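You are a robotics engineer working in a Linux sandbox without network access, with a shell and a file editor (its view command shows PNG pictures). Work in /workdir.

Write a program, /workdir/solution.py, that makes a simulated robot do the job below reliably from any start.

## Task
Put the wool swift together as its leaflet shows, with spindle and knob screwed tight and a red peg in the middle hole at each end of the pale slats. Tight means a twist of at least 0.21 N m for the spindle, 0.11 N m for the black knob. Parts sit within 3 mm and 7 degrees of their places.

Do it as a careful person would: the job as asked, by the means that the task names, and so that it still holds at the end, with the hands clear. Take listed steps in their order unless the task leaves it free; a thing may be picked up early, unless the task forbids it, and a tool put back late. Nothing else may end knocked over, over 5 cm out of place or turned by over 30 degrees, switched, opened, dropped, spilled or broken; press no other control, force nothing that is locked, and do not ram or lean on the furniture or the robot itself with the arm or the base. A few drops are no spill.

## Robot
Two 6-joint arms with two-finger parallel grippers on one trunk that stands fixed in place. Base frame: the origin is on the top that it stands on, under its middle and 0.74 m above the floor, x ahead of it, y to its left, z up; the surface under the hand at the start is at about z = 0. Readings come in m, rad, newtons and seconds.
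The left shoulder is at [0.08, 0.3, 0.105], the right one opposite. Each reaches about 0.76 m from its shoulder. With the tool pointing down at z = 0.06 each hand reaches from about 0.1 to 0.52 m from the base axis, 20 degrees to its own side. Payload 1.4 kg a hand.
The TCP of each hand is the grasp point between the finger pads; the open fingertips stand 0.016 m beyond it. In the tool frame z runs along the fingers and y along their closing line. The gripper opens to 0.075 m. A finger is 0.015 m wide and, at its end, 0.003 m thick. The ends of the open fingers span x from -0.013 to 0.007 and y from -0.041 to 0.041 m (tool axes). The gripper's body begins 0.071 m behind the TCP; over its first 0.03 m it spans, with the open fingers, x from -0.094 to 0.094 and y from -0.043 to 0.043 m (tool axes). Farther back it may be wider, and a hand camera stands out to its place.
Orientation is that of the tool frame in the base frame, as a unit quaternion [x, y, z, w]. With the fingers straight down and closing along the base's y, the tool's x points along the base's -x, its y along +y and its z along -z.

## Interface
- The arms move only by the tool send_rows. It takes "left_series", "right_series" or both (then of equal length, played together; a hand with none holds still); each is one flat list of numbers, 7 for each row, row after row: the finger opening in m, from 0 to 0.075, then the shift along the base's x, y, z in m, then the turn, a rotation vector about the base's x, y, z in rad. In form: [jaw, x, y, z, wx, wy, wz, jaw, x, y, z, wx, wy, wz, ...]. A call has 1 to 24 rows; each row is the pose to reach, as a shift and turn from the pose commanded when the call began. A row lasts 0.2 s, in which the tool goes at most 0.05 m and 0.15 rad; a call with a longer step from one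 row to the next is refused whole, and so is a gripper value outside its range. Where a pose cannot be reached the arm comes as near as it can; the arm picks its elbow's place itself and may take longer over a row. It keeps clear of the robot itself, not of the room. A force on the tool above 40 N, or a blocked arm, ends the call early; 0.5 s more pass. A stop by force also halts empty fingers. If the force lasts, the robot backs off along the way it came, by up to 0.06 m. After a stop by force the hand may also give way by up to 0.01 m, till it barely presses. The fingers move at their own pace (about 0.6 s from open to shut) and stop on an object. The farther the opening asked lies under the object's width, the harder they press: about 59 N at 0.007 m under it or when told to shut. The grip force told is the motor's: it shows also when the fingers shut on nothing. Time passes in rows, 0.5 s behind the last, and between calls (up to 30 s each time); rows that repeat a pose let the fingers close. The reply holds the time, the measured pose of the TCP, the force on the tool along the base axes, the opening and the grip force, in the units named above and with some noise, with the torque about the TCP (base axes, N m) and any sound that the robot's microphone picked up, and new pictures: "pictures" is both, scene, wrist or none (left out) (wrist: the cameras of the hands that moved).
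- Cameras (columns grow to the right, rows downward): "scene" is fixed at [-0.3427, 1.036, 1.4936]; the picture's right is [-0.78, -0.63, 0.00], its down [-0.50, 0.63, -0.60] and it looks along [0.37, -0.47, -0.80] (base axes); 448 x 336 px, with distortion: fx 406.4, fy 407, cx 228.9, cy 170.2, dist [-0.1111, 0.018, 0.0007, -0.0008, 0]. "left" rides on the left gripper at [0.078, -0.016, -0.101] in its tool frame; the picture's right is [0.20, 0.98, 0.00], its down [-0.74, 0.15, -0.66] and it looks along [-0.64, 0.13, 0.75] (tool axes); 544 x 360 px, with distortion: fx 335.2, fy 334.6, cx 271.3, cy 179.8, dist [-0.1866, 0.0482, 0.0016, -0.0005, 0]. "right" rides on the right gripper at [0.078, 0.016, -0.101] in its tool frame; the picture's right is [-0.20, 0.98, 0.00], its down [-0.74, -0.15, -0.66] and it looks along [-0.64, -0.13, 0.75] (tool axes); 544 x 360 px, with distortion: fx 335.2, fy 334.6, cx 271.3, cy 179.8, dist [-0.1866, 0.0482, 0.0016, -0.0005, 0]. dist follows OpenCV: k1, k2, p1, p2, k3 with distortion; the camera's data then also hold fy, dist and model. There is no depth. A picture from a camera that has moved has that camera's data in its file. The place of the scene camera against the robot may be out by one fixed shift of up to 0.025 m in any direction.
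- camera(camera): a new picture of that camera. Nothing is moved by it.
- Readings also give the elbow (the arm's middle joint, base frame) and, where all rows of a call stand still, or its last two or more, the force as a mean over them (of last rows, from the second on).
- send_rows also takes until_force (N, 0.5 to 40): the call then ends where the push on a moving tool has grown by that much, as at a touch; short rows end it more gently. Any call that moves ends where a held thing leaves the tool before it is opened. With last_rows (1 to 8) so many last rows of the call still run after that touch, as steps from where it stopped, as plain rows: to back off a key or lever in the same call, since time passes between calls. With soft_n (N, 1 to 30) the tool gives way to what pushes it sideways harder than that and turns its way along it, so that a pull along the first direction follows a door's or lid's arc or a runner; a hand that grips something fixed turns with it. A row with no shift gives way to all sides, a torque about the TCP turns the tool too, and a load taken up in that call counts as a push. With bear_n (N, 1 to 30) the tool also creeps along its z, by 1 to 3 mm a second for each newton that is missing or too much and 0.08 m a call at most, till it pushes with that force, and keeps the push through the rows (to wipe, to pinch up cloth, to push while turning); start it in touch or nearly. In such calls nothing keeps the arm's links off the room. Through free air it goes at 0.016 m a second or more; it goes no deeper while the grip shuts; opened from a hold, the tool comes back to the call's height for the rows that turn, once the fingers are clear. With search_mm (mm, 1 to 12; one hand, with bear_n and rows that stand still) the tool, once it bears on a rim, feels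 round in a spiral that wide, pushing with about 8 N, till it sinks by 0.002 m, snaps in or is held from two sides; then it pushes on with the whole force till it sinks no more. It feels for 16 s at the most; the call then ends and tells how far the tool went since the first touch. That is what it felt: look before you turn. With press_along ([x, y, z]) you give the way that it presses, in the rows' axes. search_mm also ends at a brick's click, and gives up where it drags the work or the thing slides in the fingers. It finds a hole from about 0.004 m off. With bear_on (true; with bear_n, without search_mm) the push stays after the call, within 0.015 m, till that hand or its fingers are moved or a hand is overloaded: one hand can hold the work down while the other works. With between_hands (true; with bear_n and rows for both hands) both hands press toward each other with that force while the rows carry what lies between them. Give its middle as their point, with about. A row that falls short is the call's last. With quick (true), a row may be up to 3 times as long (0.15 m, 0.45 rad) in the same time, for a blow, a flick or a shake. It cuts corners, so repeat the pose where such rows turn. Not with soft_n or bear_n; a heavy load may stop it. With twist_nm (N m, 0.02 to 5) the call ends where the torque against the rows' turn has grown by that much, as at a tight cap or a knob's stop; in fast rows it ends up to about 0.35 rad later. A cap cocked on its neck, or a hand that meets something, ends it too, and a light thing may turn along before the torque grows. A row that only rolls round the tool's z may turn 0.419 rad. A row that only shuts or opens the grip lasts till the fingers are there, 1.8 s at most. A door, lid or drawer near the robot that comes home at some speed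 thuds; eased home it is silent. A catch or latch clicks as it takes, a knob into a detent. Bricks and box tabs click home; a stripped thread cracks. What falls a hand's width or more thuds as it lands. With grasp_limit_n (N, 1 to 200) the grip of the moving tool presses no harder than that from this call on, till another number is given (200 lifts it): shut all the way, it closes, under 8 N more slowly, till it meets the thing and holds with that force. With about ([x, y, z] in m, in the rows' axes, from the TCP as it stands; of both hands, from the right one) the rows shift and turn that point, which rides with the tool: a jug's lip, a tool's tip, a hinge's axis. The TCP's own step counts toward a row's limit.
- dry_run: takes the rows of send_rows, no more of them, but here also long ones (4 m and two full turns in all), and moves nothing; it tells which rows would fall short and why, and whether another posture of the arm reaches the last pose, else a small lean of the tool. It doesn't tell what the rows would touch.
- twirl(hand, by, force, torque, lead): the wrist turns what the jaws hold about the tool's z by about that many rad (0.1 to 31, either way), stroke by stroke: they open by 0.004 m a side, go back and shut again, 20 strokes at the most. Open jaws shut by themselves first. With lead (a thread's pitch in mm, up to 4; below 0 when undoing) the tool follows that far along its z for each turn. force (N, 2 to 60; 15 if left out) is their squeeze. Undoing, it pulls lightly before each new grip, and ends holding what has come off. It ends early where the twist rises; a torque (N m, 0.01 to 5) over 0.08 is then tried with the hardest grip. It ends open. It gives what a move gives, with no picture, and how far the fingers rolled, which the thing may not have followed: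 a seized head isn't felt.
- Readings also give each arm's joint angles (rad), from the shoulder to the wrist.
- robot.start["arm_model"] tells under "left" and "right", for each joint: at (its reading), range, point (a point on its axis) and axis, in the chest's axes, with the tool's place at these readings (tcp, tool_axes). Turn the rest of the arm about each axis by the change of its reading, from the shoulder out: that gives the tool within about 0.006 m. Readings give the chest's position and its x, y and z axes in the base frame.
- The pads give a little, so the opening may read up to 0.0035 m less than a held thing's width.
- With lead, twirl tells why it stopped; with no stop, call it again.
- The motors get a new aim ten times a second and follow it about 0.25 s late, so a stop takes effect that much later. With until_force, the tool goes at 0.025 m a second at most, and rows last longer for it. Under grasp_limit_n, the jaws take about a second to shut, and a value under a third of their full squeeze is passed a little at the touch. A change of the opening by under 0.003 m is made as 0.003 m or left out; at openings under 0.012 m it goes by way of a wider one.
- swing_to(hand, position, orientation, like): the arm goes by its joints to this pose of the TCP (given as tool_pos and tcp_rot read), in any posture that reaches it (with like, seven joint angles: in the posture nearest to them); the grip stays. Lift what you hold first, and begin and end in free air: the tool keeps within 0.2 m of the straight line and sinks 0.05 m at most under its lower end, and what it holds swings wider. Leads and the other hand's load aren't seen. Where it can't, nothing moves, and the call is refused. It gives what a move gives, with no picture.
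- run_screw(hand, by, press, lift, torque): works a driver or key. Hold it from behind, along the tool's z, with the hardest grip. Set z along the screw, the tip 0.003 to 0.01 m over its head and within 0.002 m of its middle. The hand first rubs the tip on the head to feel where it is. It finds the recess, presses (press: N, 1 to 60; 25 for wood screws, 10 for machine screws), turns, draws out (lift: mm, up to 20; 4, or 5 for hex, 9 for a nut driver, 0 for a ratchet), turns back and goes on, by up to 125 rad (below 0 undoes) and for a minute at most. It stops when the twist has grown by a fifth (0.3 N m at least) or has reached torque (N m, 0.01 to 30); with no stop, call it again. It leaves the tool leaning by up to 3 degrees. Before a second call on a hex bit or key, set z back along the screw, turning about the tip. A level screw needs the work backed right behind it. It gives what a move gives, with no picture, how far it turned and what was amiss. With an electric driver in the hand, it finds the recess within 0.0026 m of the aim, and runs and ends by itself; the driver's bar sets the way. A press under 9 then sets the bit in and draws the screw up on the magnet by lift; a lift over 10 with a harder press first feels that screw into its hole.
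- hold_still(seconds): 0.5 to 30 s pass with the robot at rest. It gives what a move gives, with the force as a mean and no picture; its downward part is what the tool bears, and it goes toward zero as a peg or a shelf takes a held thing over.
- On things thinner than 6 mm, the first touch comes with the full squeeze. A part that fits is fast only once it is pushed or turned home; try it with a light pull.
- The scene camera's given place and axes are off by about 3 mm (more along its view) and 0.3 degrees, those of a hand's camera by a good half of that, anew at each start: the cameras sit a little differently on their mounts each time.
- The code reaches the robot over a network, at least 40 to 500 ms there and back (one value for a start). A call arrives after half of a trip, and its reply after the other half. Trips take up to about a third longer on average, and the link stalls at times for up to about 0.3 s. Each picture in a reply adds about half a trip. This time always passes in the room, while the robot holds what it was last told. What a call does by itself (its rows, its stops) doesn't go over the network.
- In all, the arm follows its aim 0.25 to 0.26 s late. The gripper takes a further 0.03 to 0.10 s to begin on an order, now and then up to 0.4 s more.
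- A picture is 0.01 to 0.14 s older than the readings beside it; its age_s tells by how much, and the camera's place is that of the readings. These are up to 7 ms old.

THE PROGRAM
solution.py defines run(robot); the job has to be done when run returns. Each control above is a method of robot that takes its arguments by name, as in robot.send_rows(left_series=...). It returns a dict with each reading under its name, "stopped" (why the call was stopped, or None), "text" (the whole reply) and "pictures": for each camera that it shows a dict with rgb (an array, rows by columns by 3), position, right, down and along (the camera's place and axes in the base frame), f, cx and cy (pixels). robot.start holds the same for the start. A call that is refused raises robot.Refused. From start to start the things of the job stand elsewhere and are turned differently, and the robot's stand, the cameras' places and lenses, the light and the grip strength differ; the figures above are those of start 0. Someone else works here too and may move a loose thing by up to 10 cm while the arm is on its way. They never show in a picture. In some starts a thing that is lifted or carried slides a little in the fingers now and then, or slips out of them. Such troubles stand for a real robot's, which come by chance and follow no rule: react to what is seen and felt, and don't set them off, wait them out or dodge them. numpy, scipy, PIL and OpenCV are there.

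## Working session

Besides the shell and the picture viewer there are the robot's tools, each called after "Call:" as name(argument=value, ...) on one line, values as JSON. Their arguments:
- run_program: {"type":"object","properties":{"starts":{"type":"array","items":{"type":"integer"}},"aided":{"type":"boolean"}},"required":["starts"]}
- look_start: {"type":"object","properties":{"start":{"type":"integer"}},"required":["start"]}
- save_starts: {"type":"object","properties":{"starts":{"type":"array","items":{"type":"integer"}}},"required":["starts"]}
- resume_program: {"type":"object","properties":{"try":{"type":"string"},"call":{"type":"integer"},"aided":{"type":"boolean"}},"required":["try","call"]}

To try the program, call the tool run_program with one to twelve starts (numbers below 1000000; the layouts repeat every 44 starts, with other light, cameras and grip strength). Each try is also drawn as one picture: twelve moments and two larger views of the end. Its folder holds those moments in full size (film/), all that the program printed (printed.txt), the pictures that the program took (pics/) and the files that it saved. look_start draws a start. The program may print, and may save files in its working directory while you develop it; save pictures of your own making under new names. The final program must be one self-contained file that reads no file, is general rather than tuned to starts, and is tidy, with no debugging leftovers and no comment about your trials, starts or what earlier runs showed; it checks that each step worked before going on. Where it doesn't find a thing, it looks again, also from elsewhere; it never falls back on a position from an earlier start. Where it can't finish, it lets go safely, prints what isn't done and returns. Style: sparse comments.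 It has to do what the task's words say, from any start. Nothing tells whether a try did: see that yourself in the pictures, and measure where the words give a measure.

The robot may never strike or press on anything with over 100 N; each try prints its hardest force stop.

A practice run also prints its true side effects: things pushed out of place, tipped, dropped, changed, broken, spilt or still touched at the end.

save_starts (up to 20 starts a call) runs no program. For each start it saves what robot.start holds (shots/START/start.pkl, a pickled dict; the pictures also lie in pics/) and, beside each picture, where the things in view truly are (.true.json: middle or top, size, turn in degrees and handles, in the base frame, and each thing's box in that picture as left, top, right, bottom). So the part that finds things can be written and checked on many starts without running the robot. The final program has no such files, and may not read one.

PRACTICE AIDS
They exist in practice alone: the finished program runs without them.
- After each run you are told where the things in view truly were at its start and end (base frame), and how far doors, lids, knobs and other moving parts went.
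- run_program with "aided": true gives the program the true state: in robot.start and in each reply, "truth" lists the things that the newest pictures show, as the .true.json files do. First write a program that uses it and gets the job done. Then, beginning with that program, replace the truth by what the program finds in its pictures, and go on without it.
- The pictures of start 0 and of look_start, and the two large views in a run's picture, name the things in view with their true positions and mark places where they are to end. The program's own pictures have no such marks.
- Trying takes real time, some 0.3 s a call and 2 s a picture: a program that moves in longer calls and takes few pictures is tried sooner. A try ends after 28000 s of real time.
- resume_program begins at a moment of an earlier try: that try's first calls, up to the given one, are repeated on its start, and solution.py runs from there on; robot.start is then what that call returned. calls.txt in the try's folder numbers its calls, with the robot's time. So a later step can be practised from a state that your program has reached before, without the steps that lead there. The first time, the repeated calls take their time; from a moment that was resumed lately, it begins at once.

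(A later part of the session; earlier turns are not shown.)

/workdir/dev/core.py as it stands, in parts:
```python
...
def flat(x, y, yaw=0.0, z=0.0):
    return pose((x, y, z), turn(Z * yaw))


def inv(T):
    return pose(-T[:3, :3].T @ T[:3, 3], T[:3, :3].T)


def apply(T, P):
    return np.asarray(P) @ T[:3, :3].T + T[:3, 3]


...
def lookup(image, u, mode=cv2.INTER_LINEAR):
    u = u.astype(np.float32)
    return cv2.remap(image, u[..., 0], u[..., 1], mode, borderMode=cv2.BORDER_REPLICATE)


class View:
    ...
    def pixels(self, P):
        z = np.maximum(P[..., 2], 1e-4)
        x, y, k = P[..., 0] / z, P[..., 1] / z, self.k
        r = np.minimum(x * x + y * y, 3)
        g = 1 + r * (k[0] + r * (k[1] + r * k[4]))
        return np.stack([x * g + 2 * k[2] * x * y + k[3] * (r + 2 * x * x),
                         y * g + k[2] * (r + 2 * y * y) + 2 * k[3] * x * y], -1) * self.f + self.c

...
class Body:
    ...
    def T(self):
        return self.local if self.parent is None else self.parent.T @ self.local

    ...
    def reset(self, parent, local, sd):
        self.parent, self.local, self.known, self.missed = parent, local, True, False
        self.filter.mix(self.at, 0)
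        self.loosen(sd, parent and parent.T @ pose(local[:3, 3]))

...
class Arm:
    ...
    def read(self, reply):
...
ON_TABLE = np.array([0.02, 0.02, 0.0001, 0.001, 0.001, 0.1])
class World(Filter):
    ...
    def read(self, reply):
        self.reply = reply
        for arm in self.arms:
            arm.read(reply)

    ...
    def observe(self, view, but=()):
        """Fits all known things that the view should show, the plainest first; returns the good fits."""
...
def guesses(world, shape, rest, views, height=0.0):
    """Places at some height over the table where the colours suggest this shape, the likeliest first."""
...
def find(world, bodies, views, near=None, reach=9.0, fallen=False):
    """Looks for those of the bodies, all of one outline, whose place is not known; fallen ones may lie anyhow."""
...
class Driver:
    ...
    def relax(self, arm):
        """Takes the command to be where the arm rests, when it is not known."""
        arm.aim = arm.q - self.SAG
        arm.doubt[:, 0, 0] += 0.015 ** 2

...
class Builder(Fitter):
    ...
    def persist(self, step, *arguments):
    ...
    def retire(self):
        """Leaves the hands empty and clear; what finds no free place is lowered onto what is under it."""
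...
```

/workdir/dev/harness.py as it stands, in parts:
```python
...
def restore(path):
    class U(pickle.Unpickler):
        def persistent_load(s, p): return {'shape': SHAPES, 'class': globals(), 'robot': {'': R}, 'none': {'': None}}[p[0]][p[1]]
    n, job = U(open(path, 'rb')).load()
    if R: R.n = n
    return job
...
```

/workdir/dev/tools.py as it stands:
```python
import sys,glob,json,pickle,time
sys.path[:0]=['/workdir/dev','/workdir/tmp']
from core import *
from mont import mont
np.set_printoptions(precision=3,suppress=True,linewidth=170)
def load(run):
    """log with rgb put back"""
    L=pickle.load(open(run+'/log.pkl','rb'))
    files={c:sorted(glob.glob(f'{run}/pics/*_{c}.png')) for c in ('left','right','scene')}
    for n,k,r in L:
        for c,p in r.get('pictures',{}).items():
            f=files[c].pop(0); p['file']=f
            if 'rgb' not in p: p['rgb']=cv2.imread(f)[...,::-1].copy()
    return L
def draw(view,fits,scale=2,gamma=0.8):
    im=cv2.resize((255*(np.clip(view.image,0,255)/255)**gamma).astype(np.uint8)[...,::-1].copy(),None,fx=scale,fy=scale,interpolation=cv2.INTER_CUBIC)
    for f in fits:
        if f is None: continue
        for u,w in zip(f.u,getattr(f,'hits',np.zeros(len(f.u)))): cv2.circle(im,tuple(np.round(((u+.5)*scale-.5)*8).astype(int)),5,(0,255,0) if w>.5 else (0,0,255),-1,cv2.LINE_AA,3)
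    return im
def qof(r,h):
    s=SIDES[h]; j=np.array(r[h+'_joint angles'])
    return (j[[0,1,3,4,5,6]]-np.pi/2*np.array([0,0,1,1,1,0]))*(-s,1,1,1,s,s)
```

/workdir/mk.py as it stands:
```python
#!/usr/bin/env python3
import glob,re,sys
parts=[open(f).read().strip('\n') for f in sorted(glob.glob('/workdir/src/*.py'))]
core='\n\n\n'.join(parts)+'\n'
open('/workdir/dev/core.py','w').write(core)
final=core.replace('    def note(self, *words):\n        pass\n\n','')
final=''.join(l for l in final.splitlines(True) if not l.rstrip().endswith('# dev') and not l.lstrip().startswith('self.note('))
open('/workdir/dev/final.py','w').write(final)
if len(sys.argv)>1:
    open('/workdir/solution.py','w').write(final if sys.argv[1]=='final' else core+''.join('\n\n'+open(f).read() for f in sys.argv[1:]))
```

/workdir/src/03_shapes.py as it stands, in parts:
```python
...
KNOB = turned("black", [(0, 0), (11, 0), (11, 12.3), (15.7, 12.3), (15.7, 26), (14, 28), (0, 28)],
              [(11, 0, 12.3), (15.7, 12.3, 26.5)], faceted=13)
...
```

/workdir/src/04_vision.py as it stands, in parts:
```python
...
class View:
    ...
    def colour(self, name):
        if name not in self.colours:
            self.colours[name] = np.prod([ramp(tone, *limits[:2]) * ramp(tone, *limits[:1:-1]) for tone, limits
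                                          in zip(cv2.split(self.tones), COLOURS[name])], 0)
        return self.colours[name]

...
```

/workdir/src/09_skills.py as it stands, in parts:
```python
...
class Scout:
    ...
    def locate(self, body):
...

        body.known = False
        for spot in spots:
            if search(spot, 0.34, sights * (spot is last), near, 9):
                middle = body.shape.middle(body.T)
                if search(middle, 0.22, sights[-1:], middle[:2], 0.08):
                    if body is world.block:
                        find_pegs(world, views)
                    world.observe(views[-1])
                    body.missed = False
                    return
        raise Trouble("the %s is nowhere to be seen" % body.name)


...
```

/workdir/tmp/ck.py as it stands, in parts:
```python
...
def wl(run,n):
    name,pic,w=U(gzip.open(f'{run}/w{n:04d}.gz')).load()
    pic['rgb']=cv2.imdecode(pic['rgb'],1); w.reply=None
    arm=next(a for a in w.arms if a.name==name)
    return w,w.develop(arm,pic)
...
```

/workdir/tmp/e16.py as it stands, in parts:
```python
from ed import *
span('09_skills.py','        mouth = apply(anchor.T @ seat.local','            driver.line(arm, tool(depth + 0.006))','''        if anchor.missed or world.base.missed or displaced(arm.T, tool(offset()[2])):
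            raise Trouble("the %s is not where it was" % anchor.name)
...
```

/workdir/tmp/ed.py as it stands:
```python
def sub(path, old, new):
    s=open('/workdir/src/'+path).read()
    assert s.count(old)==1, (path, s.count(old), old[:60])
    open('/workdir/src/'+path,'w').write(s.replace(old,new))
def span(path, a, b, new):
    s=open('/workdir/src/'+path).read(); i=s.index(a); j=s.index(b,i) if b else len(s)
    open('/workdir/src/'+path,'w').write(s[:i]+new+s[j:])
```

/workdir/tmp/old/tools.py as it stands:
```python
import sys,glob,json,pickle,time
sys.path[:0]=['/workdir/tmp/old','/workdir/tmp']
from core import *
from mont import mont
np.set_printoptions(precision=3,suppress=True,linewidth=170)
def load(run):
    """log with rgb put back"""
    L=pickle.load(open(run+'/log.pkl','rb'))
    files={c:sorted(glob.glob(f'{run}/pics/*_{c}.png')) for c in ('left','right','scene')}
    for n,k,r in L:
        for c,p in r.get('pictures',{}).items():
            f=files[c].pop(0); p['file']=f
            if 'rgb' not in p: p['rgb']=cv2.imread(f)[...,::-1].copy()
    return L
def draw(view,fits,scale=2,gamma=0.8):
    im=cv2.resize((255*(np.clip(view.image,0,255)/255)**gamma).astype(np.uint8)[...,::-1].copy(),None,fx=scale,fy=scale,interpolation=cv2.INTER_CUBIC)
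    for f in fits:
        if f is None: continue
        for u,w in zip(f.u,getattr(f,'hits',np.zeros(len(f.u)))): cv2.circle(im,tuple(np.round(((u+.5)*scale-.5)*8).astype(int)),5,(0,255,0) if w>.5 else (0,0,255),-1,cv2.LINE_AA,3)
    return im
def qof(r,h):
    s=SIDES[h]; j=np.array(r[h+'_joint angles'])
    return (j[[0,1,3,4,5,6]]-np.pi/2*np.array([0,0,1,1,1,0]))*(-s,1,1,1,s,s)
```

View /workdir/tmp/a.png

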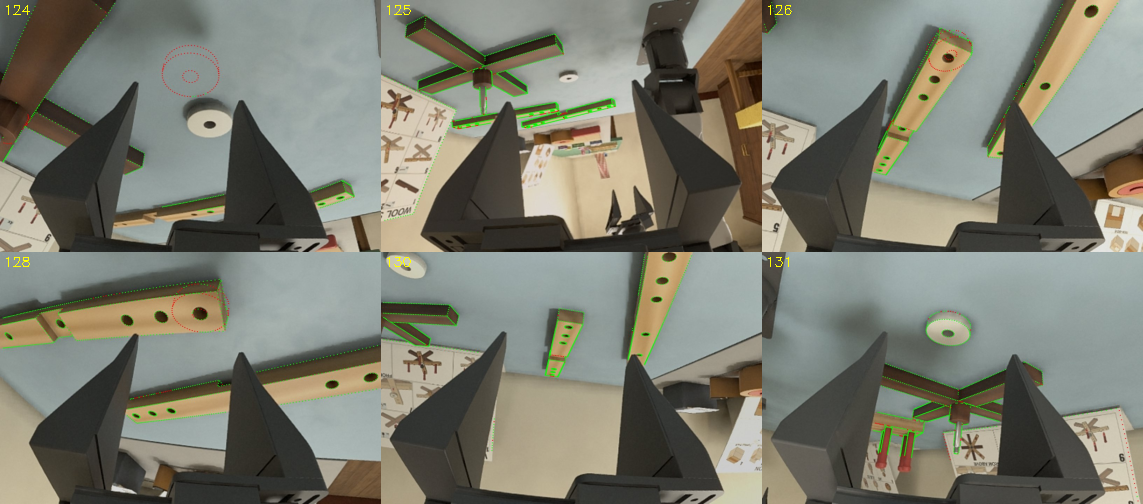

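```bash
cd /workdir; cat src/04_vision.py; ./mk.py; cat > tmp/t2.py <<'EOF'
from ck import *
np.set_printoptions(precision=2,suppress=True)
run='/workdir/runs/028_start53'
_m=core.merit
def merit(f):
    s=_m(f)
    if f: print('   fit',f.count,round(f.support,2),round(f.tint,2),round(f.share,2),round(s,2))
    return s
core.merit=merit
for n,near,reach,fallen in ((202,(0.218,0.332),0.16,False),(207,(0.218,0.332),9,True),(211,(0.323,0.577),0.08,True)):
    w,v=wl(run,n); d=min(w.discs,key=lambda d:np.linalg.norm(d.T[:2,3]-near)); d.known=False
    w.observe(v)
    print(n,[ (T[:2,3]*1000).round() for _,T in core.guesses(w,core.DISC,np.eye(4),[v])])
    core.find(w,[d],[v],np.array(near),reach,fallen)
    print([(round(s,1),(T[:3,3]*1000).round()) for s,T,_,_ in w.verdicts])
    cv2.imwrite(f'c{n}.png',np.clip(v.colour('white')*255,0,255).astype(np.uint8))
EOF
cd tmp; python3 t2.py
```

```text
# ---------------------------------------------------------------- pictures

# Warmth, greenness and lightness against the table's: where each begins, holds and ends.
COLOURS = {
    "table": [(-0.3, -0.15, 0.14, 0.26), (-0.07, -0.04, 0.04, 0.07), (-1.0, -0.75, 8, 9)],
    "pale": [(0.35, 0.55, 1.2, 1.5), (-0.05, -0.01, 0.12, 0.2), (-9, -8, 8, 9)],
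    "dark": [(0.25, 0.42, 1.1, 1.3), (-0.2, -0.14, -0.04, -0.01), (-9, -8, 0, 0.3)],
    "red": [(0.5, 0.7, 8, 9), (-9, -8, -0.19, -0.12), (-9, -8, 8, 9)],
    "white": [(0.1, 0.19, 0.48, 0.6), (-0.12, -0.07, 0.05, 0.1), (-0.45, -0.1, 8, 9)],
    "black": [(-0.3, -0.1, 0.35, 0.5), (-0.12, -0.07, 0.05, 0.1), (-9, -8, -0.7, -0.4)],
}


def ramp(x, zero, one):
    return np.clip((x - zero) / (one - zero), 0, 1)


def hidden(solids, P, slack=0.0):
    """Which points lie behind one of the convex solids, all in camera axes."""
    if not len(solids) or not len(P):
        return np.zeros(len(P), bool)
    rate = (solids[..., :3] @ P.T).astype(np.float32)
    t = -solids[..., 3:].astype(np.float32) / np.where(abs(rate) < 1e-9, 1e-9, rate)
    enter, leave = np.where(rate < 0, t, 0).max(1), np.where(rate < 0, 1, t).min(1)
    return ((np.minimum(leave, 1) - np.maximum(enter, 0)) * norm(P, axis=1) > slack).any(0)


def lookup(image, u, mode=cv2.INTER_LINEAR):
    u = u.astype(np.float32)
    return cv2.remap(image, u[..., 0], u[..., 1], mode, borderMode=cv2.BORDER_REPLICATE)


class View:
    """A picture with its lens, its edges by direction, and its colours as judged against the table."""

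    def __init__(self, picture):
        self.rgb = picture["rgb"]
        self.f = np.array([picture["f"], picture.get("fy", picture["f"])])
        self.c = np.array([picture["cx"], picture["cy"]])
        self.k = np.array(picture.get("dist", np.zeros(5)), float)
        self.size = np.array(self.rgb.shape[1::-1])
        axes = np.array([picture["right"], picture["down"], picture["along"]]).T
        self.given = pose(picture["position"], Rotation.from_matrix(axes).as_matrix())

    def pixels(self, P):
        z = np.maximum(P[..., 2], 1e-4)
        x, y, k = P[..., 0] / z, P[..., 1] / z, self.k
        r = np.minimum(x * x + y * y, 3)
        g = 1 + r * (k[0] + r * (k[1] + r * k[4]))
        return np.stack([x * g + 2 * k[2] * x * y + k[3] * (r + 2 * x * x),
                         y * g + k[2] * (r + 2 * y * y) + 2 * k[3] * x * y], -1) * self.f + self.c

    def rays(self, u):
        K = np.array([(self.f[0], 0, self.c[0]), (0, self.f[1], self.c[1]), (0, 0, 1)])
        flat_rays = cv2.undistortPoints(np.array(u, float).reshape(-1, 1, 2), K, self.k)[:, 0]
        return np.c_[flat_rays, np.ones(len(flat_rays))]

    def shows(self, P, margin=3):
        u = self.pixels(P)
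        return (P[..., 2] > 0.03) & ((u > margin) & (u < self.size - 1 - margin)).all(-1)

    def develop(self, camera, solids, usual=None):
        """Works out edges and colours; the table is the bluest on its plane, or what is like its usual tone."""
        L = np.log(cv2.GaussianBlur(self.rgb, (0, 0), 0.8).astype(np.float32) + 8)
        L = L @ np.array([(1, -0.5, 1 / 3), (0, 1, 1 / 3), (-1, -0.5, 1 / 3)], np.float32)
        u = np.mgrid[0:self.size[0]:4, 0:self.size[1]:4].T
        self.open = 1 - hidden(self.hand, self.rays(u)).reshape(u.shape[:2]).astype(np.float32)
        self.open = cv2.erode(self.open, np.ones((3, 3)))
        u = u[1::3, 1::3].reshape(-1, 2)
        rays = self.rays(u)
        P = rays * (camera[2, 3] / np.maximum(-rays @ camera[2, :3], 1e-3))[:, None]
        spot = apply(camera, P)
        clear = (abs(spot[:, 0] - 0.28) < 0.33) & (abs(spot[:, 1]) < 0.65) & ~hidden(solids, P)
        tones = L[u[:, 1], u[:, 0]][clear if clear.sum() > 30 else slice(None)]
        tones = tones[tones[:, 2] >= np.percentile(tones[:, 2], 15)]
        if usual is None:
            tones = tones[tones[:, 0] <= np.percentile(tones[:, 0], 60)]
        else:
            tones = np.vstack([tones[(abs(tones - usual) < (0.08, 0.04, 0.6)).all(1)]] + [usual] * 25)
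        self.table = np.median(tones, 0)
        self.tones = L - self.table
        self.image = self.rgb.astype(np.float32) * (140 / np.exp(self.table[2]))
        self.colours = {}
        smooth = cv2.GaussianBlur(self.image, (0, 0), 1.2)
        gx, gy = cv2.Sobel(smooth, -1, 1, 0) / 8, cv2.Sobel(smooth, -1, 0, 1) / 8
        xx, xy, yy = (cv2.transform(g, np.ones((1, 3))) for g in (gx * gx, gx * gy, gy * gy))
        maps = []
        for a in np.arange(8) * np.pi / 8:
            along = np.maximum(xx * np.cos(a) ** 2 + xy * np.sin(2 * a) + yy * np.sin(a) ** 2, 0)
            excess = np.sqrt(along) - np.sqrt(np.maximum(xx + yy - along, 0))
            maps.append(cv2.GaussianBlur(ramp(excess, 1, 9).astype(np.float32), (0, 0), 1.3))
        self.directed = (np.array(maps) * 255).astype(np.uint8)

    def colour(self, name):
        if name not in self.colours:
            self.colours[name] = np.prod([ramp(tone, *limits[:2]) * ramp(tone, *limits[:1:-1]) for tone, limits
                                          in zip(cv2.split(self.tones), COLOURS[name])], 0)
        return self.colours[name]

    def edginess(self, u, directions):
        """For each row of pixels, how well they lie on edges of the given directions."""
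        x, y = np.clip(np.round(u), 0, self.size - 1).astype(int).transpose(2, 0, 1)
        return self.directed[directions, y, x].mean(1) / 255

    def nearest_edges(self, u, n, reach):
        """Offset and strength of the clearest edge across each point, along its normal n."""
        s = np.arange(-reach - 1, reach + 1.1, 0.5)
        along = u[:, None] + n[:, None] * s[:, None]
        profile = sum(lookup(self.image, along + n[:, None, ::-1] * (o, -o), cv2.INTER_CUBIC)
                      for o in (-1, 0, 1)) / 3
        g, s = norm(profile[:, 2:] - profile[:, :-2], axis=2), s[2:-2]
        peak = g[:, 1:-1] * ((g[:, 1:-1] >= g[:, :-2]) & (g[:, 1:-1] > g[:, 2:]))
        k = np.argmax(np.minimum(peak, 40 + 0.1 * peak) * np.exp(-0.7 * (s / reach) ** 2), 1)
        i = np.arange(len(u))
        a, b, c = g[i, k], g[i, k + 1], g[i, k + 2]
        return s[k] + np.clip(0.25 * (a - c) / np.minimum(a - 2 * b + c, -1e-6), -0.5, 0.5), peak[i, k]


class Sighting:
    """How a shape at the pose T, in camera axes, should look in a view."""

    def __init__(self, view, shape, T, solids):
        self.view, self.shape, self.solids = view, shape, solids
        self.place(T)

    def place(self, T):
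        E, rim = self.shape.outline(inv(T)[:3, 3])
        keep = np.flatnonzero(self.view.shows(apply(T, E[:, :3])))
        P = apply(T, E[keep, :3])
        keep = keep[~hidden(self.shape.solids @ inv(T), P, 0.001) & ~hidden(self.solids, P, 0.0005)]
        self.share, self.count = len(keep) / max(len(E), 1), len(keep)
        self.E, self.rim = E[keep], rim[keep]
        self.project(T)

    def project(self, T):
        self.T, E = T, self.E
        P = apply(T, E[:, :3])
        self.u = self.view.pixels(P)
        J = np.stack([(self.view.pixels(P + T[:3, i] * 1e-6) - self.u) * 1e6 for i in range(3)], -1)
        self.J = np.concatenate([J, np.cross(E[:, None, :3], J)], -1)
        n = unit(np.einsum("nij,nj->ni", J, E[:, 3:6]))[:, ::-1] * (1, -1)
        outward = np.einsum("ni,nij,nj->n", n, J, E[:, 6:9] + E[:, 9:12])
        self.n = np.where(outward[:, None] < 0, -n, n)

    def scatter(self, cov):
        """By how many pixels the outline may be off."""
        return np.sqrt(np.einsum("nij,jk,nik->", self.J, cov, self.J) / self.count)

    def directions(self):
        return np.round(np.arctan2(self.n[:, 1], self.n[:, 0]) / np.pi * 8).astype(int) % 8

    def search(self, cov, rng):
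        """Tries many poses within the covariance and returns the most promising offsets."""
        scale = self.scatter(cov)
        if scale < 1.5:
            return [np.zeros(6)]
        pick = np.linspace(0, self.count - 1, min(self.count, 120)).astype(int)
        u, n, direction, rim = self.u[pick], self.n[pick], self.directions()[pick], (self.rim * self.E[:, 13])[pick]
        root, tint = np.linalg.cholesky(cov), self.view.colour(self.shape.colour)
        J = self.J[pick] @ root
        gentle = np.linalg.cholesky(np.linalg.inv(np.eye(6) + np.einsum("nij,nik->jk", J, J) / len(J) / 4))
        z = rng.normal(0, 1.2, (int(np.clip(8 * scale ** 2, 200, 3000)), 6))
        for width in (2, 1.2, 0.7, 0):
            at = u + np.einsum("nij,kj->kni", J, z, optimize=True)
            contrast = lookup(tint, at - 2 * n) - 0.6 * lookup(tint, at + 3 * n)
            score = self.view.edginess(at, direction) - 0.006 * (z ** 2).sum(1)
            z = z[np.argsort(-score - 0.4 * contrast @ rim / (rim.sum() + 5))[:30]]
            if width:
                z = np.vstack([z, np.repeat(z, 12, 0) + rng.normal(0, width, (360, 6)) @ gentle.T])
        return [root @ z[0], np.zeros(6)]

    def slid(self, reach):
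        """The pose, shifted lengthwise, at which the ends and holes of a slat fit best."""
        across, shifts = abs(self.E[:, 3]) < 0.8, np.arange(-reach, reach, 0.0007)
        if not across.any():
            return self.T
        u = self.view.pixels(apply(self.T, self.E[across, :3] + shifts[:, None, None] * X))
        return self.T @ pose(X * shifts[np.argmax(self.view.edginess(u, self.directions()[across]))])

    def fit(self, cov, offset):
        """Draws the shape onto the edges near it; blur and facets may swell its outline."""
        T0, stiffness = self.T, np.diag(np.r_[np.zeros(6), 1 / 0.25 ** 2, 1 / 0.0003 ** 2])
        stiffness[:6, :6] = np.linalg.inv(cov)
        T, swell, self.support = T0 @ twist(offset), np.zeros(2), 0
        for reach in (4, 3, 2, 2):
            self.project(T) if reach != 3 else self.place(T)
            if self.count < 12:
                return self
            d, strength = self.view.nearest_edges(self.u, self.n, reach)
            A = np.einsum("ni,nij->nj", self.n, self.J)
            A = np.c_[A, self.rim, (A[:, :2] * unit(self.E[:, :2])).sum(1) * self.E[:, 14]]
            x, gone = np.r_[np.zeros(6), swell], np.r_[untwist(inv(T0) @ T), 0, 0]
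            for cut in (1.5, 1, 0.7, 0.5, 0.5):
                near = np.clip(1 - ((d - A @ x) / (cut * reach)) ** 2, 0, 1) ** 2
                w = ramp(strength, 4, 25) * near
                H = A.T @ (A * w[:, None])
                x = np.linalg.solve(H + stiffness, A.T @ (w * d) - stiffness @ gone)
            T, swell = T @ twist(x[:6]), x[6:]
        self.information = H[:6, :6] - H[:6, 6:] @ np.linalg.solve((H + stiffness)[6:, 6:], H[6:, :6])
        self.hits = ramp(strength, 3, 9) * (abs(d - A @ x) < np.maximum(0.9, 0.11 / apply(T, self.E[:, :3])[:, 2]))
        self.errors = d - A @ x  # dev
        self.project(T)
        gone = untwist(inv(T0) @ T)
        self.surprise = gone @ stiffness[:6, :6] @ gone
        rim = self.rim * self.E[:, 13]
        inside = lookup(self.view.colour(self.shape.colour), (self.u - 2 * self.n)[None])[0]
        self.tint = (inside @ rim + 1) / (rim.sum() + 1)
        self.support = np.average(self.hits, weights=1 + self.rim)
        return self


def grade(fit):
    return fit.support + 0.3 * fit.tint - 0.003 * fit.surprise


def match(view, shape, T, cov, solids, rng, start=None):
    """The best fit of a shape within the covariance of the pose T, or None if it is out of sight."""
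    sighting = Sighting(view, shape, T, solids)
    if sighting.count < 16:
        return None
    sighting.vague = ramp(sighting.scatter(cov), 3, 9)

    def best(offsets, fits=()):
        fits = [*fits, *(copy.copy(sighting).fit(cov, offset) for offset in offsets)]
        return max((fit for fit in fits if fit.support), key=grade, default=None)

    fit = best(sighting.search(cov, rng) if start is None else [start])
    if fit and fit.support < 0.92 and cov[0, 0] > 0.004 ** 2 and not len(shape.flanks):
        fit = best([untwist(inv(T) @ fit.slid(4 * np.sqrt(cov[0, 0]) + 0.01))], [fit])
    return fit
202 [array([236., 392.])]
   fit 91 0.87 0.54 0.83 0.86
   fit 91 0.87 0.54 0.83 0.86
   fit 91 0.87 0.54 0.83 0.86
[(np.float64(0.9), array([236., 386.,   0.]))]
207 [array([336., 652.]), array([464., 824.])]
   fit 62 0.59 0.68 0.56 -0.86
   fit 62 0.59 0.68 0.56 -0.86
   fit 30 0.88 0.98 0.27 1.27
   fit 30 0.88 0.98 0.27 1.27
   fit 30 0.88 0.98 0.27 1.27
   fit 96 0.77 1.0 0.86 1.21
   fit 96 0.77 1.0 0.86 1.21
   fit 96 0.77 1.0 0.86 1.21
   fit 111 0.87 0.92 1.0 2.29
   fit 111 0.87 0.92 1.0 2.29
   fit 111 0.87 0.92 1.0 2.29
   fit 30 0.9 0.84 0.47 1.39
   fit 30 0.9 0.84 0.47 1.39
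   fit 30 0.9 0.84 0.47 1.39
   fit 41 0.74 0.92 0.64 0.58
   fit 41 0.74 0.92 0.64 0.58
   fit 41 0.74 0.92 0.64 0.58
   fit 23 0.88 1.0 0.37 1.08
   fit 23 0.88 1.0 0.37 1.08
   fit 23 0.88 1.0 0.37 1.08
   fit 105 0.61 0.55 0.94 -1.73
   fit 105 0.61 0.55 0.94 -1.73
   fit 42 0.71 0.67 0.38 -0.02
   fit 42 0.71 0.67 0.38 -0.02
   fit 47 0.82 0.77 0.73 1.1
   fit 47 0.82 0.77 0.73 1.1
   fit 47 0.82 0.77 0.73 1.1
   fit 100 0.8 0.93 0.89 1.51
   fit 100 0.8 0.93 0.89 1.51
   fit 100 0.8 0.93 0.89 1.51
   fit 94 0.91 0.99 0.84 2.51
   fit 94 0.91 0.99 0.84 2.51
   fit 94 0.91 0.99 0.84 2.51
   fit 79 0.8 0.06 0.71 -1.95
   fit 79 0.8 0.06 0.71 -1.95
   fit 82 0.46 0.1 0.74 -3.0
   fit 72 0.42 0.14 0.66 -3.0
   fit 72 0.52 0.2 0.69 -3.0
   fit 64 0.47 0.18 0.58 -2.84
   fit 62 0.47 0.16 0.55 -2.69
   fit 68 0.45 0.72 0.61 -1.96
   fit 87 0.5 0.1 0.78 -3.0
   fit 76 0.44 0.16 0.7 -3.0
   fit 71 0.51 0.2 0.68 -3.0
   fit 64 0.43 0.18 0.58 -2.84
   fit 48 0.48 0.59 0.43 -1.18
   fit 68 0.44 0.72 0.61 -2.01
   fit 48 0.48 0.59 0.43 -1.18
   fit 93 0.45 0.69 0.84 -2.52
   fit 93 0.37 0.67 0.85 -3.0
   fit 91 0.35 0.63 0.88 -3.0
   fit 88 0.42 0.64 0.8 -2.94
   fit 47 0.43 0.82 0.73 -1.53
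   fit 112 0.36 0.53 1.0 -3.0
   fit 93 0.43 0.69 0.84 -2.67
   fit 94 0.36 0.65 0.85 -3.0
   fit 85 0.43 0.62 0.82 -2.9
   fit 88 0.41 0.64 0.8 -2.98
   fit 50 0.41 0.82 0.78 -1.69
   fit 86 0.31 0.91 0.77 -3.0
   fit 47 0.43 0.82 0.73 -1.53
   fit 38 0.16 0.24 0.35 -1.35
   fit 61 0.14 0.15 0.54 -2.63
   fit 40 0.23 0.14 0.62 -3.0
   fit 67 0.16 0.16 0.6 -2.99
   fit 55 0.29 0.26 0.5 -2.33
   fit 68 0.23 0.29 0.65 -3.0
   fit 37 0.18 0.24 0.34 -1.28
   fit 61 0.13 0.15 0.54 -2.63
   fit 40 0.23 0.14 0.62 -3.0
   fit 67 0.16 0.16 0.6 -2.99
   fit 63 0.2 0.17 0.57 -2.82
   fit 69 0.24 0.25 0.66 -3.0
   fit 37 0.18 0.24 0.34 -1.28
   fit 84 0.33 0.23 0.75 -3.0
   fit 58 0.38 0.24 0.91 -3.0
   fit 112 0.42 0.2 1.0 -3.0
   fit 106 0.41 0.22 1.0 -3.0
   fit 109 0.36 0.24 1.0 -3.0
   fit 90 0.45 0.22 0.81 -3.0
   fit 82 0.33 0.22 0.73 -3.0
   fit 60 0.41 0.26 0.94 -3.0
   fit 112 0.37 0.2 1.0 -3.0
   fit 106 0.44 0.24 1.0 -3.0
   fit 109 0.36 0.24 1.0 -3.0
   fit 92 0.46 0.21 0.83 -3.0
   fit 84 0.33 0.23 0.75 -3.0
   fit 56 0.61 0.35 0.88 -2.01
   fit 82 0.65 0.28 0.73 -2.32
   fit 83 0.51 0.16 0.76 -3.0
   fit 107 0.46 0.29 1.0 -3.0
   fit 109 0.42 0.33 1.0 -3.0
   fit 79 0.62 0.25 0.71 -2.65
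   fit 54 0.54 0.27 0.84 -2.79
   fit 79 0.65 0.29 0.71 -2.3
   fit 83 0.45 0.17 0.76 -3.0
   fit 90 0.47 0.16 0.84 -3.0
   fit 109 0.45 0.32 1.0 -3.0
   fit 79 0.62 0.25 0.71 -2.73
   fit 56 0.61 0.35 0.88 -2.01
   fit 67 0.43 0.35 0.63 -3.0
   fit 62 0.51 0.28 0.56 -2.72
   fit 80 0.39 0.22 0.72 -3.0
   fit 55 0.57 0.12 0.49 -2.27
   fit 73 0.55 0.14 0.66 -3.0
   fit 65 0.43 0.17 0.61 -3.0
   fit 66 0.43 0.34 0.62 -3.0
   fit 62 0.5 0.29 0.56 -2.72
   fit 70 0.35 0.26 0.63 -3.0
   fit 58 0.55 0.09 0.52 -2.45
   fit 74 0.55 0.15 0.67 -3.0
   fit 65 0.43 0.17 0.6 -3.0
   fit 55 0.57 0.12 0.49 -2.27
   fit 62 0.76 0.03 1.0 -2.16
   fit 62 0.47 0.25 1.0 -3.0
   fit 111 0.37 0.07 1.0 -3.0
   fit 109 0.3 0.14 1.0 -3.0
   fit 108 0.27 0.11 1.0 -3.0
   fit 112 0.4 0.14 1.0 -3.0
   fit 62 0.8 0.03 1.0 -1.89
   fit 62 0.47 0.25 1.0 -3.0
   fit 111 0.35 0.07 1.0 -3.0
   fit 110 0.29 0.15 1.0 -3.0
   fit 108 0.26 0.03 1.0 -3.0
   fit 112 0.41 0.14 1.0 -3.0
   fit 62 0.8 0.03 1.0 -1.89
   fit 64 0.54 0.06 1.0 -3.0
   fit 64 0.39 0.3 1.0 -3.0
   fit 112 0.41 0.6 1.0 -3.0
   fit 104 0.35 0.76 1.0 -3.0
   fit 109 0.35 0.8 1.0 -3.0
   fit 112 0.36 0.6 1.0 -3.0
   fit 112 0.35 0.65 1.0 -3.0
   fit 64 0.38 0.3 1.0 -3.0
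   fit 110 0.34 0.47 1.0 -3.0
   fit 105 0.38 0.53 1.0 -3.0
   fit 109 0.35 0.8 1.0 -3.0
   fit 112 0.32 0.58 1.0 -3.0
   fit 64 0.54 0.06 1.0 -3.0
   fit 64 0.32 0.66 1.0 -3.0
   fit 64 0.48 0.2 1.0 -3.0
   fit 110 0.31 0.95 1.0 -3.0
   fit 105 0.27 0.86 1.0 -3.0
   fit 110 0.25 0.97 1.0 -3.0
   fit 112 0.27 0.86 1.0 -3.0
   fit 64 0.31 0.66 1.0 -3.0
   fit 64 0.48 0.2 1.0 -3.0
   fit 110 0.28 0.93 1.0 -3.0
   fit 106 0.3 0.87 1.0 -3.0
   fit 109 0.29 0.98 1.0 -3.0
   fit 64 0.41 0.41 1.0 -3.0
   fit 64 0.32 0.66 1.0 -3.0
   fit 109 0.5 0.56 0.98 -2.83
   fit 106 0.43 0.53 0.96 -3.0
   fit 107 0.38 0.48 1.0 -3.0
   fit 111 0.37 0.53 1.0 -3.0
   fit 112 0.36 0.51 1.0 -3.0
   fit 109 0.42 0.57 0.97 -3.0
   fit 109 0.51 0.56 0.98 -2.69
   fit 107 0.46 0.54 0.97 -3.0
   fit 108 0.38 0.47 1.0 -3.0
   fit 111 0.35 0.53 1.0 -3.0
   fit 112 0.35 0.5 1.0 -3.0
   fit 64 0.38 0.55 1.0 -3.0
   fit 109 0.51 0.56 0.98 -2.69
   fit 71 0.46 0.68 0.64 -2.05
   fit 90 0.37 0.78 0.83 -2.73
   fit 80 0.36 0.8 0.74 -2.61
   fit 83 0.38 0.88 0.75 -2.48
   fit 90 0.47 0.84 0.8 -1.71
   fit 40 0.32 0.89 0.62 -2.07
   fit 71 0.45 0.68 0.64 -2.19
   fit 91 0.28 0.86 0.84 -3.0
   fit 79 0.32 0.81 0.73 -2.97
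   fit 68 0.34 0.81 0.62 -2.53
   fit 69 0.35 0.81 0.62 -2.45
   fit 42 0.33 0.85 0.66 -2.05
   fit 90 0.47 0.84 0.8 -1.71
   fit 88 0.49 0.18 0.79 -3.0
   fit 82 0.5 0.23 0.75 -3.0
   fit 78 0.49 0.32 0.74 -3.0
   fit 68 0.49 0.22 0.61 -3.0
   fit 78 0.45 0.22 0.7 -3.0
   fit 59 0.44 0.18 0.92 -3.0
   fit 89 0.51 0.17 0.8 -3.0
   fit 85 0.43 0.2 0.77 -3.0
   fit 78 0.41 0.31 0.74 -3.0
   fit 66 0.45 0.23 0.6 -3.0
   fit 79 0.47 0.22 0.71 -3.0
   fit 58 0.45 0.18 0.91 -3.0
   fit 88 0.49 0.18 0.79 -3.0
   fit 66 0.19 0.57 1.0 -3.0
   fit 66 0.27 0.21 1.0 -3.0
   fit 111 0.24 0.46 1.0 -3.0
   fit 105 0.24 0.6 1.0 -3.0
   fit 110 0.19 0.64 1.0 -3.0
   fit 112 0.21 0.36 1.0 -3.0
   fit 66 0.19 0.56 1.0 -3.0
   fit 64 0.27 0.21 1.0 -3.0
   fit 111 0.24 0.46 1.0 -3.0
   fit 106 0.21 0.61 1.0 -3.0
   fit 110 0.18 0.63 1.0 -3.0
   fit 112 0.2 0.36 1.0 -3.0
   fit 66 0.19 0.57 1.0 -3.0
   fit 76 0.53 0.31 0.68 -3.0
   fit 77 0.55 0.36 0.7 -2.8
   fit 82 0.63 0.42 0.78 -1.91
   fit 75 0.61 0.36 0.68 -2.28
   fit 74 0.49 0.31 0.66 -3.0
   fit 62 0.4 0.25 0.97 -3.0
   fit 76 0.52 0.31 0.68 -3.0
   fit 76 0.59 0.35 0.69 -2.5
   fit 81 0.61 0.42 0.77 -2.1
   fit 76 0.57 0.36 0.69 -2.67
   fit 75 0.51 0.3 0.67 -3.0
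   fit 62 0.42 0.26 0.97 -3.0
   fit 82 0.63 0.42 0.78 -1.91
   fit 83 0.55 0.25 0.74 -3.0
   fit 97 0.54 0.23 0.88 -3.0
   fit 92 0.51 0.3 0.87 -3.0
   fit 100 0.49 0.27 0.91 -3.0
   fit 70 0.46 0.43 0.62 -3.0
   fit 77 0.23 0.55 0.69 -3.0
   fit 83 0.57 0.25 0.74 -3.0
   fit 94 0.57 0.23 0.86 -3.0
   fit 93 0.47 0.28 0.87 -3.0
   fit 101 0.54 0.26 0.91 -3.0
   fit 70 0.48 0.43 0.62 -2.98
   fit 78 0.23 0.55 0.7 -3.0
   fit 70 0.48 0.43 0.62 -2.98
   fit 67 0.38 0.17 0.6 -3.0
   fit 73 0.38 0.21 0.7 -3.0
   fit 67 0.38 0.18 0.6 -3.0
   fit 66 0.37 0.2 0.59 -2.93
   fit 69 0.41 0.17 0.62 -3.0
   fit 70 0.42 0.18 0.62 -3.0
   fit 67 0.37 0.18 0.6 -3.0
   fit 70 0.35 0.14 0.66 -3.0
   fit 67 0.36 0.19 0.61 -3.0
   fit 66 0.38 0.18 0.59 -2.96
   fit 70 0.41 0.17 0.62 -3.0
   fit 68 0.41 0.18 0.61 -3.0
   fit 66 0.37 0.2 0.59 -2.93
   fit 79 0.4 0.19 0.71 -3.0
   fit 71 0.38 0.24 0.65 -3.0
   fit 73 0.35 0.37 0.7 -3.0
   fit 68 0.38 0.22 0.62 -3.0
   fit 66 0.44 0.2 0.59 -2.96
   fit 49 0.33 0.22 0.77 -3.0
   fit 74 0.37 0.18 0.66 -3.0
   fit 71 0.37 0.24 0.65 -3.0
   fit 73 0.34 0.29 0.7 -3.0
   fit 67 0.36 0.2 0.61 -3.0
   fit 66 0.43 0.2 0.59 -2.96
   fit 49 0.33 0.22 0.77 -3.0
   fit 66 0.44 0.2 0.59 -2.96
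   fit 92 0.45 0.35 0.83 -3.0
   fit 93 0.49 0.37 0.86 -3.0
   fit 87 0.49 0.41 0.81 -3.0
   fit 94 0.54 0.43 0.85 -2.86
   fit 97 0.25 0.43 0.87 -3.0
   fit 70 0.26 0.77 0.62 -3.0
   fit 92 0.4 0.35 0.83 -3.0
   fit 93 0.49 0.36 0.86 -3.0
   fit 87 0.49 0.43 0.82 -3.0
   fit 93 0.55 0.44 0.84 -2.73
   fit 72 0.21 0.78 0.64 -3.0
   fit 69 0.25 0.8 0.62 -3.0
   fit 93 0.55 0.44 0.84 -2.73
   fit 72 0.3 0.82 0.64 -3.0
   fit 72 0.37 0.78 0.66 -2.47
   fit 77 0.47 0.59 0.73 -2.49
   fit 61 0.46 0.82 0.55 -1.35
   fit 71 0.19 0.87 0.63 -3.0
   fit 40 0.35 0.89 0.62 -1.91
   fit 72 0.3 0.82 0.64 -3.0
   fit 73 0.39 0.8 0.67 -2.26
   fit 77 0.49 0.6 0.73 -2.27
   fit 61 0.44 0.82 0.55 -1.46
   fit 71 0.18 0.87 0.63 -3.0
   fit 45 0.33 0.89 0.7 -2.14
   fit 61 0.46 0.82 0.55 -1.35
   fit 85 0.45 0.65 0.76 -2.59
   fit 69 0.37 0.75 0.63 -2.54
   fit 66 0.45 0.71 0.62 -1.99
   fit 71 0.44 0.71 0.66 -2.1
   fit 73 0.48 0.69 0.66 -1.92
   fit 71 0.37 0.98 0.63 -2.39
   fit 85 0.44 0.65 0.76 -2.63
   fit 92 0.48 0.56 0.83 -2.82
   fit 65 0.42 0.71 0.61 -2.25
   fit 71 0.42 0.72 0.65 -2.26
   fit 75 0.5 0.67 0.68 -1.85
   fit 70 0.38 0.98 0.62 -2.26
   fit 75 0.5 0.67 0.68 -1.85
   fit 112 0.05 0.71 1.0 -3.0
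   fit 35 0.13 0.72 0.55 -2.65
   fit 110 0.18 0.82 1.0 -3.0
   fit 98 0.12 0.82 0.92 -3.0
   fit 88 0.2 0.74 0.81 -3.0
   fit 96 0.21 0.77 0.86 -3.0
   fit 112 0.04 0.71 1.0 -3.0
   fit 35 0.13 0.72 0.55 -2.65
   fit 110 0.23 0.84 1.0 -3.0
   fit 98 0.17 0.8 0.92 -3.0
   fit 90 0.21 0.74 0.84 -3.0
   fit 96 0.19 0.76 0.86 -3.0
   fit 35 0.13 0.72 0.55 -2.65
   fit 100 0.46 0.97 0.93 -1.93
   fit 108 0.43 0.93 0.97 -2.25
   fit 112 0.5 0.95 1.0 -1.56
   fit 64 0.56 0.92 1.0 -0.75
   fit 101 0.4 0.99 0.91 -2.56
   fit 100 0.42 0.99 0.93 -2.28
   fit 100 0.47 0.97 0.93 -1.84
   fit 110 0.44 0.94 1.0 -2.23
   fit 112 0.51 0.95 1.0 -1.49
   fit 64 0.57 0.92 1.0 -0.65
   fit 101 0.4 0.99 0.91 -2.48
   fit 90 0.5 0.87 0.87 -1.4
   fit 64 0.57 0.92 1.0 -0.65
   fit 58 0.14 0.09 0.53 -2.55
   fit 59 0.19 0.07 0.53 -2.54
   fit 34 0.27 0.17 0.53 -2.54
   fit 67 0.11 0.1 0.6 -2.99
   fit 68 0.17 0.12 0.62 -3.0
   fit 64 0.14 0.14 0.59 -2.95
   fit 58 0.17 0.09 0.53 -2.55
   fit 60 0.22 0.08 0.54 -2.6
   fit 35 0.19 0.14 0.55 -2.65
   fit 66 0.11 0.12 0.59 -2.93
   fit 68 0.21 0.12 0.62 -3.0
   fit 71 0.3 0.04 0.66 -3.0
   fit 34 0.27 0.17 0.53 -2.54
   fit 112 0.42 0.79 1.0 -2.45
   fit 89 0.48 0.43 0.86 -3.0
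   fit 96 0.44 0.47 0.88 -3.0
   fit 102 0.37 0.08 0.93 -3.0
   fit 111 0.4 0.19 1.0 -3.0
   fit 103 0.5 0.44 0.93 -3.0
   fit 112 0.43 0.8 1.0 -2.35
   fit 90 0.48 0.42 0.87 -3.0
   fit 98 0.4 0.46 0.89 -3.0
   fit 111 0.45 0.06 1.0 -3.0
   fit 111 0.41 0.19 1.0 -3.0
   fit 112 0.4 0.76 1.0 -2.87
   fit 112 0.43 0.8 1.0 -2.35
   fit 93 0.4 0.13 0.85 -3.0
   fit 96 0.4 0.15 0.87 -3.0
   fit 41 0.31 0.18 0.66 -3.0
   fit 111 0.41 0.13 1.0 -3.0
   fit 90 0.37 0.14 0.83 -3.0
   fit 87 0.4 0.13 0.82 -3.0
   fit 93 0.4 0.13 0.85 -3.0
   fit 96 0.4 0.15 0.87 -3.0
   fit 41 0.37 0.03 0.66 -3.0
   fit 100 0.33 0.14 0.9 -3.0
   fit 88 0.41 0.15 0.81 -3.0
   fit 85 0.38 0.13 0.81 -3.0
   fit 93 0.4 0.13 0.85 -3.0
[(np.float64(1.8), array([323., 577.,  18.])), (np.float64(2.0), array([438., 727.,  16.])), (np.float64(0.7), array([160., 633.,  15.])), (np.float64(0.6), array([400., 575.,  19.])), (np.float64(0.6), array([208., 639.,  13.])), (np.float64(1.0), array([408., 714.,  18.])), (np.float64(0.9), array([626., 573.,  12.])), (np.float64(1.3), array([460., 801.,   0.]))]
211 []
[]
```

```bash
cd /workdir/tmp; cat > t3.py <<'EOF'
from ck import *
np.set_printoptions(precision=2,suppress=True)
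run='/workdir/runs/028_start53'; ims=[]
for n in (202,207,218):
    w,v=wl(run,n); w.observe(v)
    u=v.pixels(core.apply(core.inv(v.T),np.array([[0.236+0.012,0.386,0.009],[0.236-0.012,0.386,0.009],[0.236,0.398,0.009],[0.236,0.374,0.009]])))
    print(n,u[0],core.lookup(v.tones,u[None])[0].mean(0),v.table,v.arm.table_tone)
    ims.append(np.vstack([v.rgb[...,::-1],np.repeat(np.clip(v.colour('white')*255,0,255).astype(np.uint8)[...,None],3,2)]))
cv2.imwrite('a.png',cv2.resize(np.hstack(ims),None,fx=0.8,fy=0.8))
EOF
python3 t3.py
```

```text
202 [282.49 184.05] [ 0.24 -0.01  0.26] [-0.06  0.05  5.19] [-0.08  0.06  5.06]
207 [259.7  113.06] [ 0.1  -0.03  0.37] [0.01 0.05 5.07] [0.01 0.06 4.94]
218 [42.54 31.21] [0.23 0.   0.3 ] [-0.08  0.06  5.22] [-0.08  0.06  5.06]
```

View /workdir/tmp/a.png

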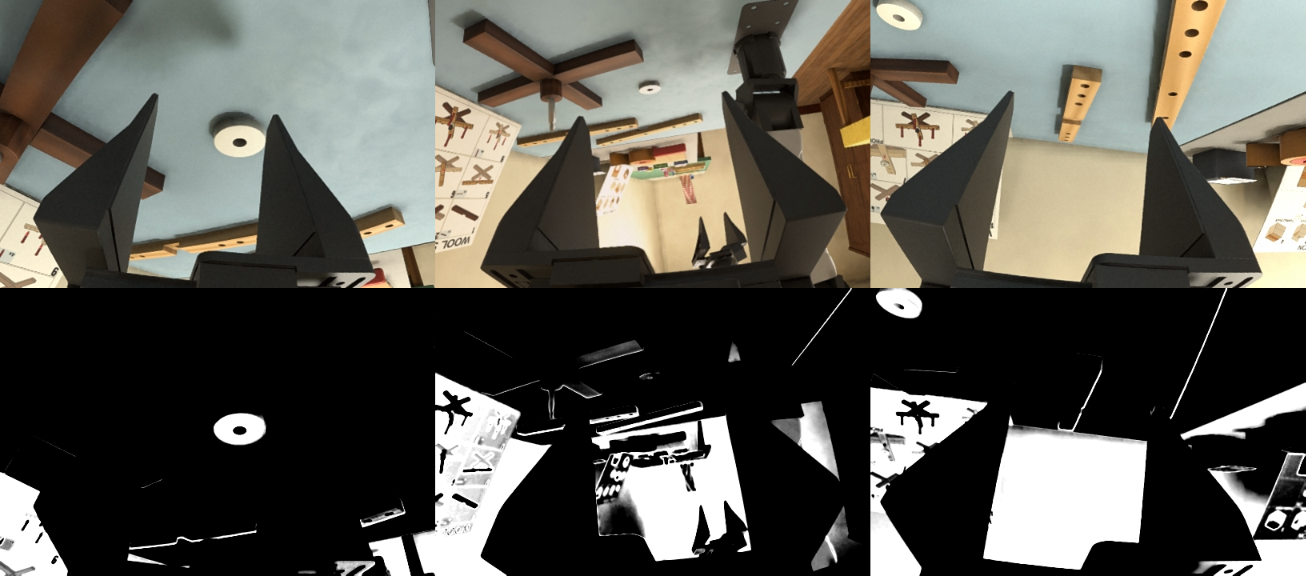

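```bash
cd /workdir; cat > tmp/e17.py <<'EOF'
from ed import *
sub('09_skills.py','''                    world.observe(views[-1])
                    body.missed = False
                    return
''','''                    world.observe(views[-1])
                    if not body.missed:
                        return
                    body.known = False
''')
EOF
cd tmp; python3 e17.py; cd ..; cat dev/x3.py | head -30; sed -n 365,376p runs/028_start62/calls.txt | cut -c1-150
cat > dev/x4.py <<'EOF'
def main(robot):
    job = restore('/workdir/runs/028_start62/ck_310.pkl'); w = job.world
    w.read(robot.start)
    for a in w.arms: job.driver.relax(a); a.jaw = 0.075
    w.knob.reset(None, flat(0.34, 0.379) @ KNOB.rests[3], ON_TABLE); w.knob.missed = True
    job.persist(job.stack, 6)
    job.retire()
EOF
./mk.py dev/harness.py dev/x4.py
```

```text
def main(robot):
    job=restore('/workdir/runs/013_start3/ck_over.pkl'); w=job.world; d=job.driver; arm=w.arms[0]
    c0=arm.aim+np.array([0,-0.09,0,0,0,0]); d.send({arm:[c0]}); rng=np.random.default_rng(1)
    W=np.array([0,0,0,1,0.8,0.8]); B=np.array([0.6,0,1,0,0,0]); S=np.array([0,1,0,0,0,0])
    V=[('w70',W,[-70,-70,0,0,0]),('w70s',W,[-70,-70,-30,-15,-5,0,0]),('w100',W,[-100,-100,-40,0,0,0,0]),('-w70',-W,[-70,-70,0,0,0]),('b80',B,[-80,-80,-20,0,0]),('b80s',B,[-80,-80,-35,-20,-10,0,0]),('s80',S,[-80,-80,-20,0,0])]
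    for k,sg,v in V:
        M=[];N=[]
        for i in range(7):
            c=c0+rng.normal(0,0.005,6)*(sg!=0); q=arm.q; d.send({arm:[c+x*MM*sg for x in v]}); M.append(arm.q-c); N.append(arm.q-q)
        M=np.array(M)*1000; R.say(k,'mean',M.mean(0).round(1),'sd',M.std(0,ddof=1).round(1),'others',(np.sqrt(np.mean(np.square(N[1:]),0))*1000*(sg==0)).round(1))
365 721.1 s camera
366 723.2 s send_rows
367 725.0 s send_rows
368 726.2 s send_rows
369 728.2 s send_rows
370 728.4 s camera
371 731.1 s send_rows
372 731.4 s camera
373 736.4 s send_rows
374 736.7 s camera
375 746.7 s send_rows
376 746.9 s camera
```

Call:
resume_program(try="028_start62", call=374)

```text
start 62: the program ran to its end; ended at 1132 s after 173 calls; force stops 0; side effects: none; picture: runs/029_start62/film.png
truly, at the start (base frame, m): threaded base slat middle [0.347, 0.214, 0.009], turned 83.0 degrees; dark cross slat middle [0.302, 0.41, 0.009], turned -180.0 degrees; pale swift slat middle [0.426, 0.473, 0.009], turned 177.0 degrees; pale swift slat middle [0.438, 0.536, 0.009], turned -179.0 degrees; red peg middle [0.304, -0.081, 0.065], turned 96.0 degrees; red peg middle [0.36, -0.075, 0.065], turned 96.0 degrees; red peg middle [0.31, -0.141, 0.065], turned 96.0 degrees; red peg middle [0.367, -0.135, 0.065], turned 96.0 degrees; bearing disc middle [0.202, 0.103, 0.005], turned 102.0 degrees; bearing disc middle [0.425, 0.02, 0.005], turned 57.0 degrees; spindle middle [0.188, -0.051, 0.016], turned 163.0 degrees; black knob middle [0.185, -0.303, 0.014], turned -68.0 degrees; orange cotton reel middle [0.328, -0.37, 0.023], turned 90.0 degrees; turned column middle [0.413, -0.47, 0.04], turned 90.0 degrees; green cotton reel middle [0.318, -0.445, 0.023],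 turned 90.0 degrees; peg block middle [0.306, -0.111, 0.013], turned -84.0 degrees
truly, at the end (base frame, m): threaded base slat middle [0.291, 0.131, 0.009], turned 153.0 degrees; dark cross slat middle [0.291, 0.131, 0.009], turned 64.0 degrees; pale swift slat middle [0.291, 0.131, 0.062], turned -162.0 degrees; pale swift slat middle [0.291, 0.131, 0.062], turned 107.0 degrees; red peg middle [0.304, -0.081, 0.065], turned 96.0 degrees; red peg middle [0.36, -0.075, 0.065], turned 96.0 degrees; red peg middle [0.31, -0.141, 0.065], turned 96.0 degrees; red peg middle [0.367, -0.135, 0.065], turned 96.0 degrees; bearing disc middle [0.291, 0.131, 0.075], turned 82.0 degrees; spindle middle [0.291, 0.131, 0.047], turned -174.0 degrees; black knob middle [0.291, 0.131, 0.095], turned 90.0 degrees; blue cotton reel middle [0.233, -0.525, 0.023], turned 90.0 degrees; red cotton reel middle [0.228, -0.45, 0.023], turned 90.0 degrees; purple cotton reel middle [0.323, -0.52, 0.023], turned 90.0 degrees; green cotton reel middle [0.318, -0.445, 0.023], turned 90.0 degrees; reel stand base middle [0.328, -0.69, 0.09], turned -90.0 degrees
```

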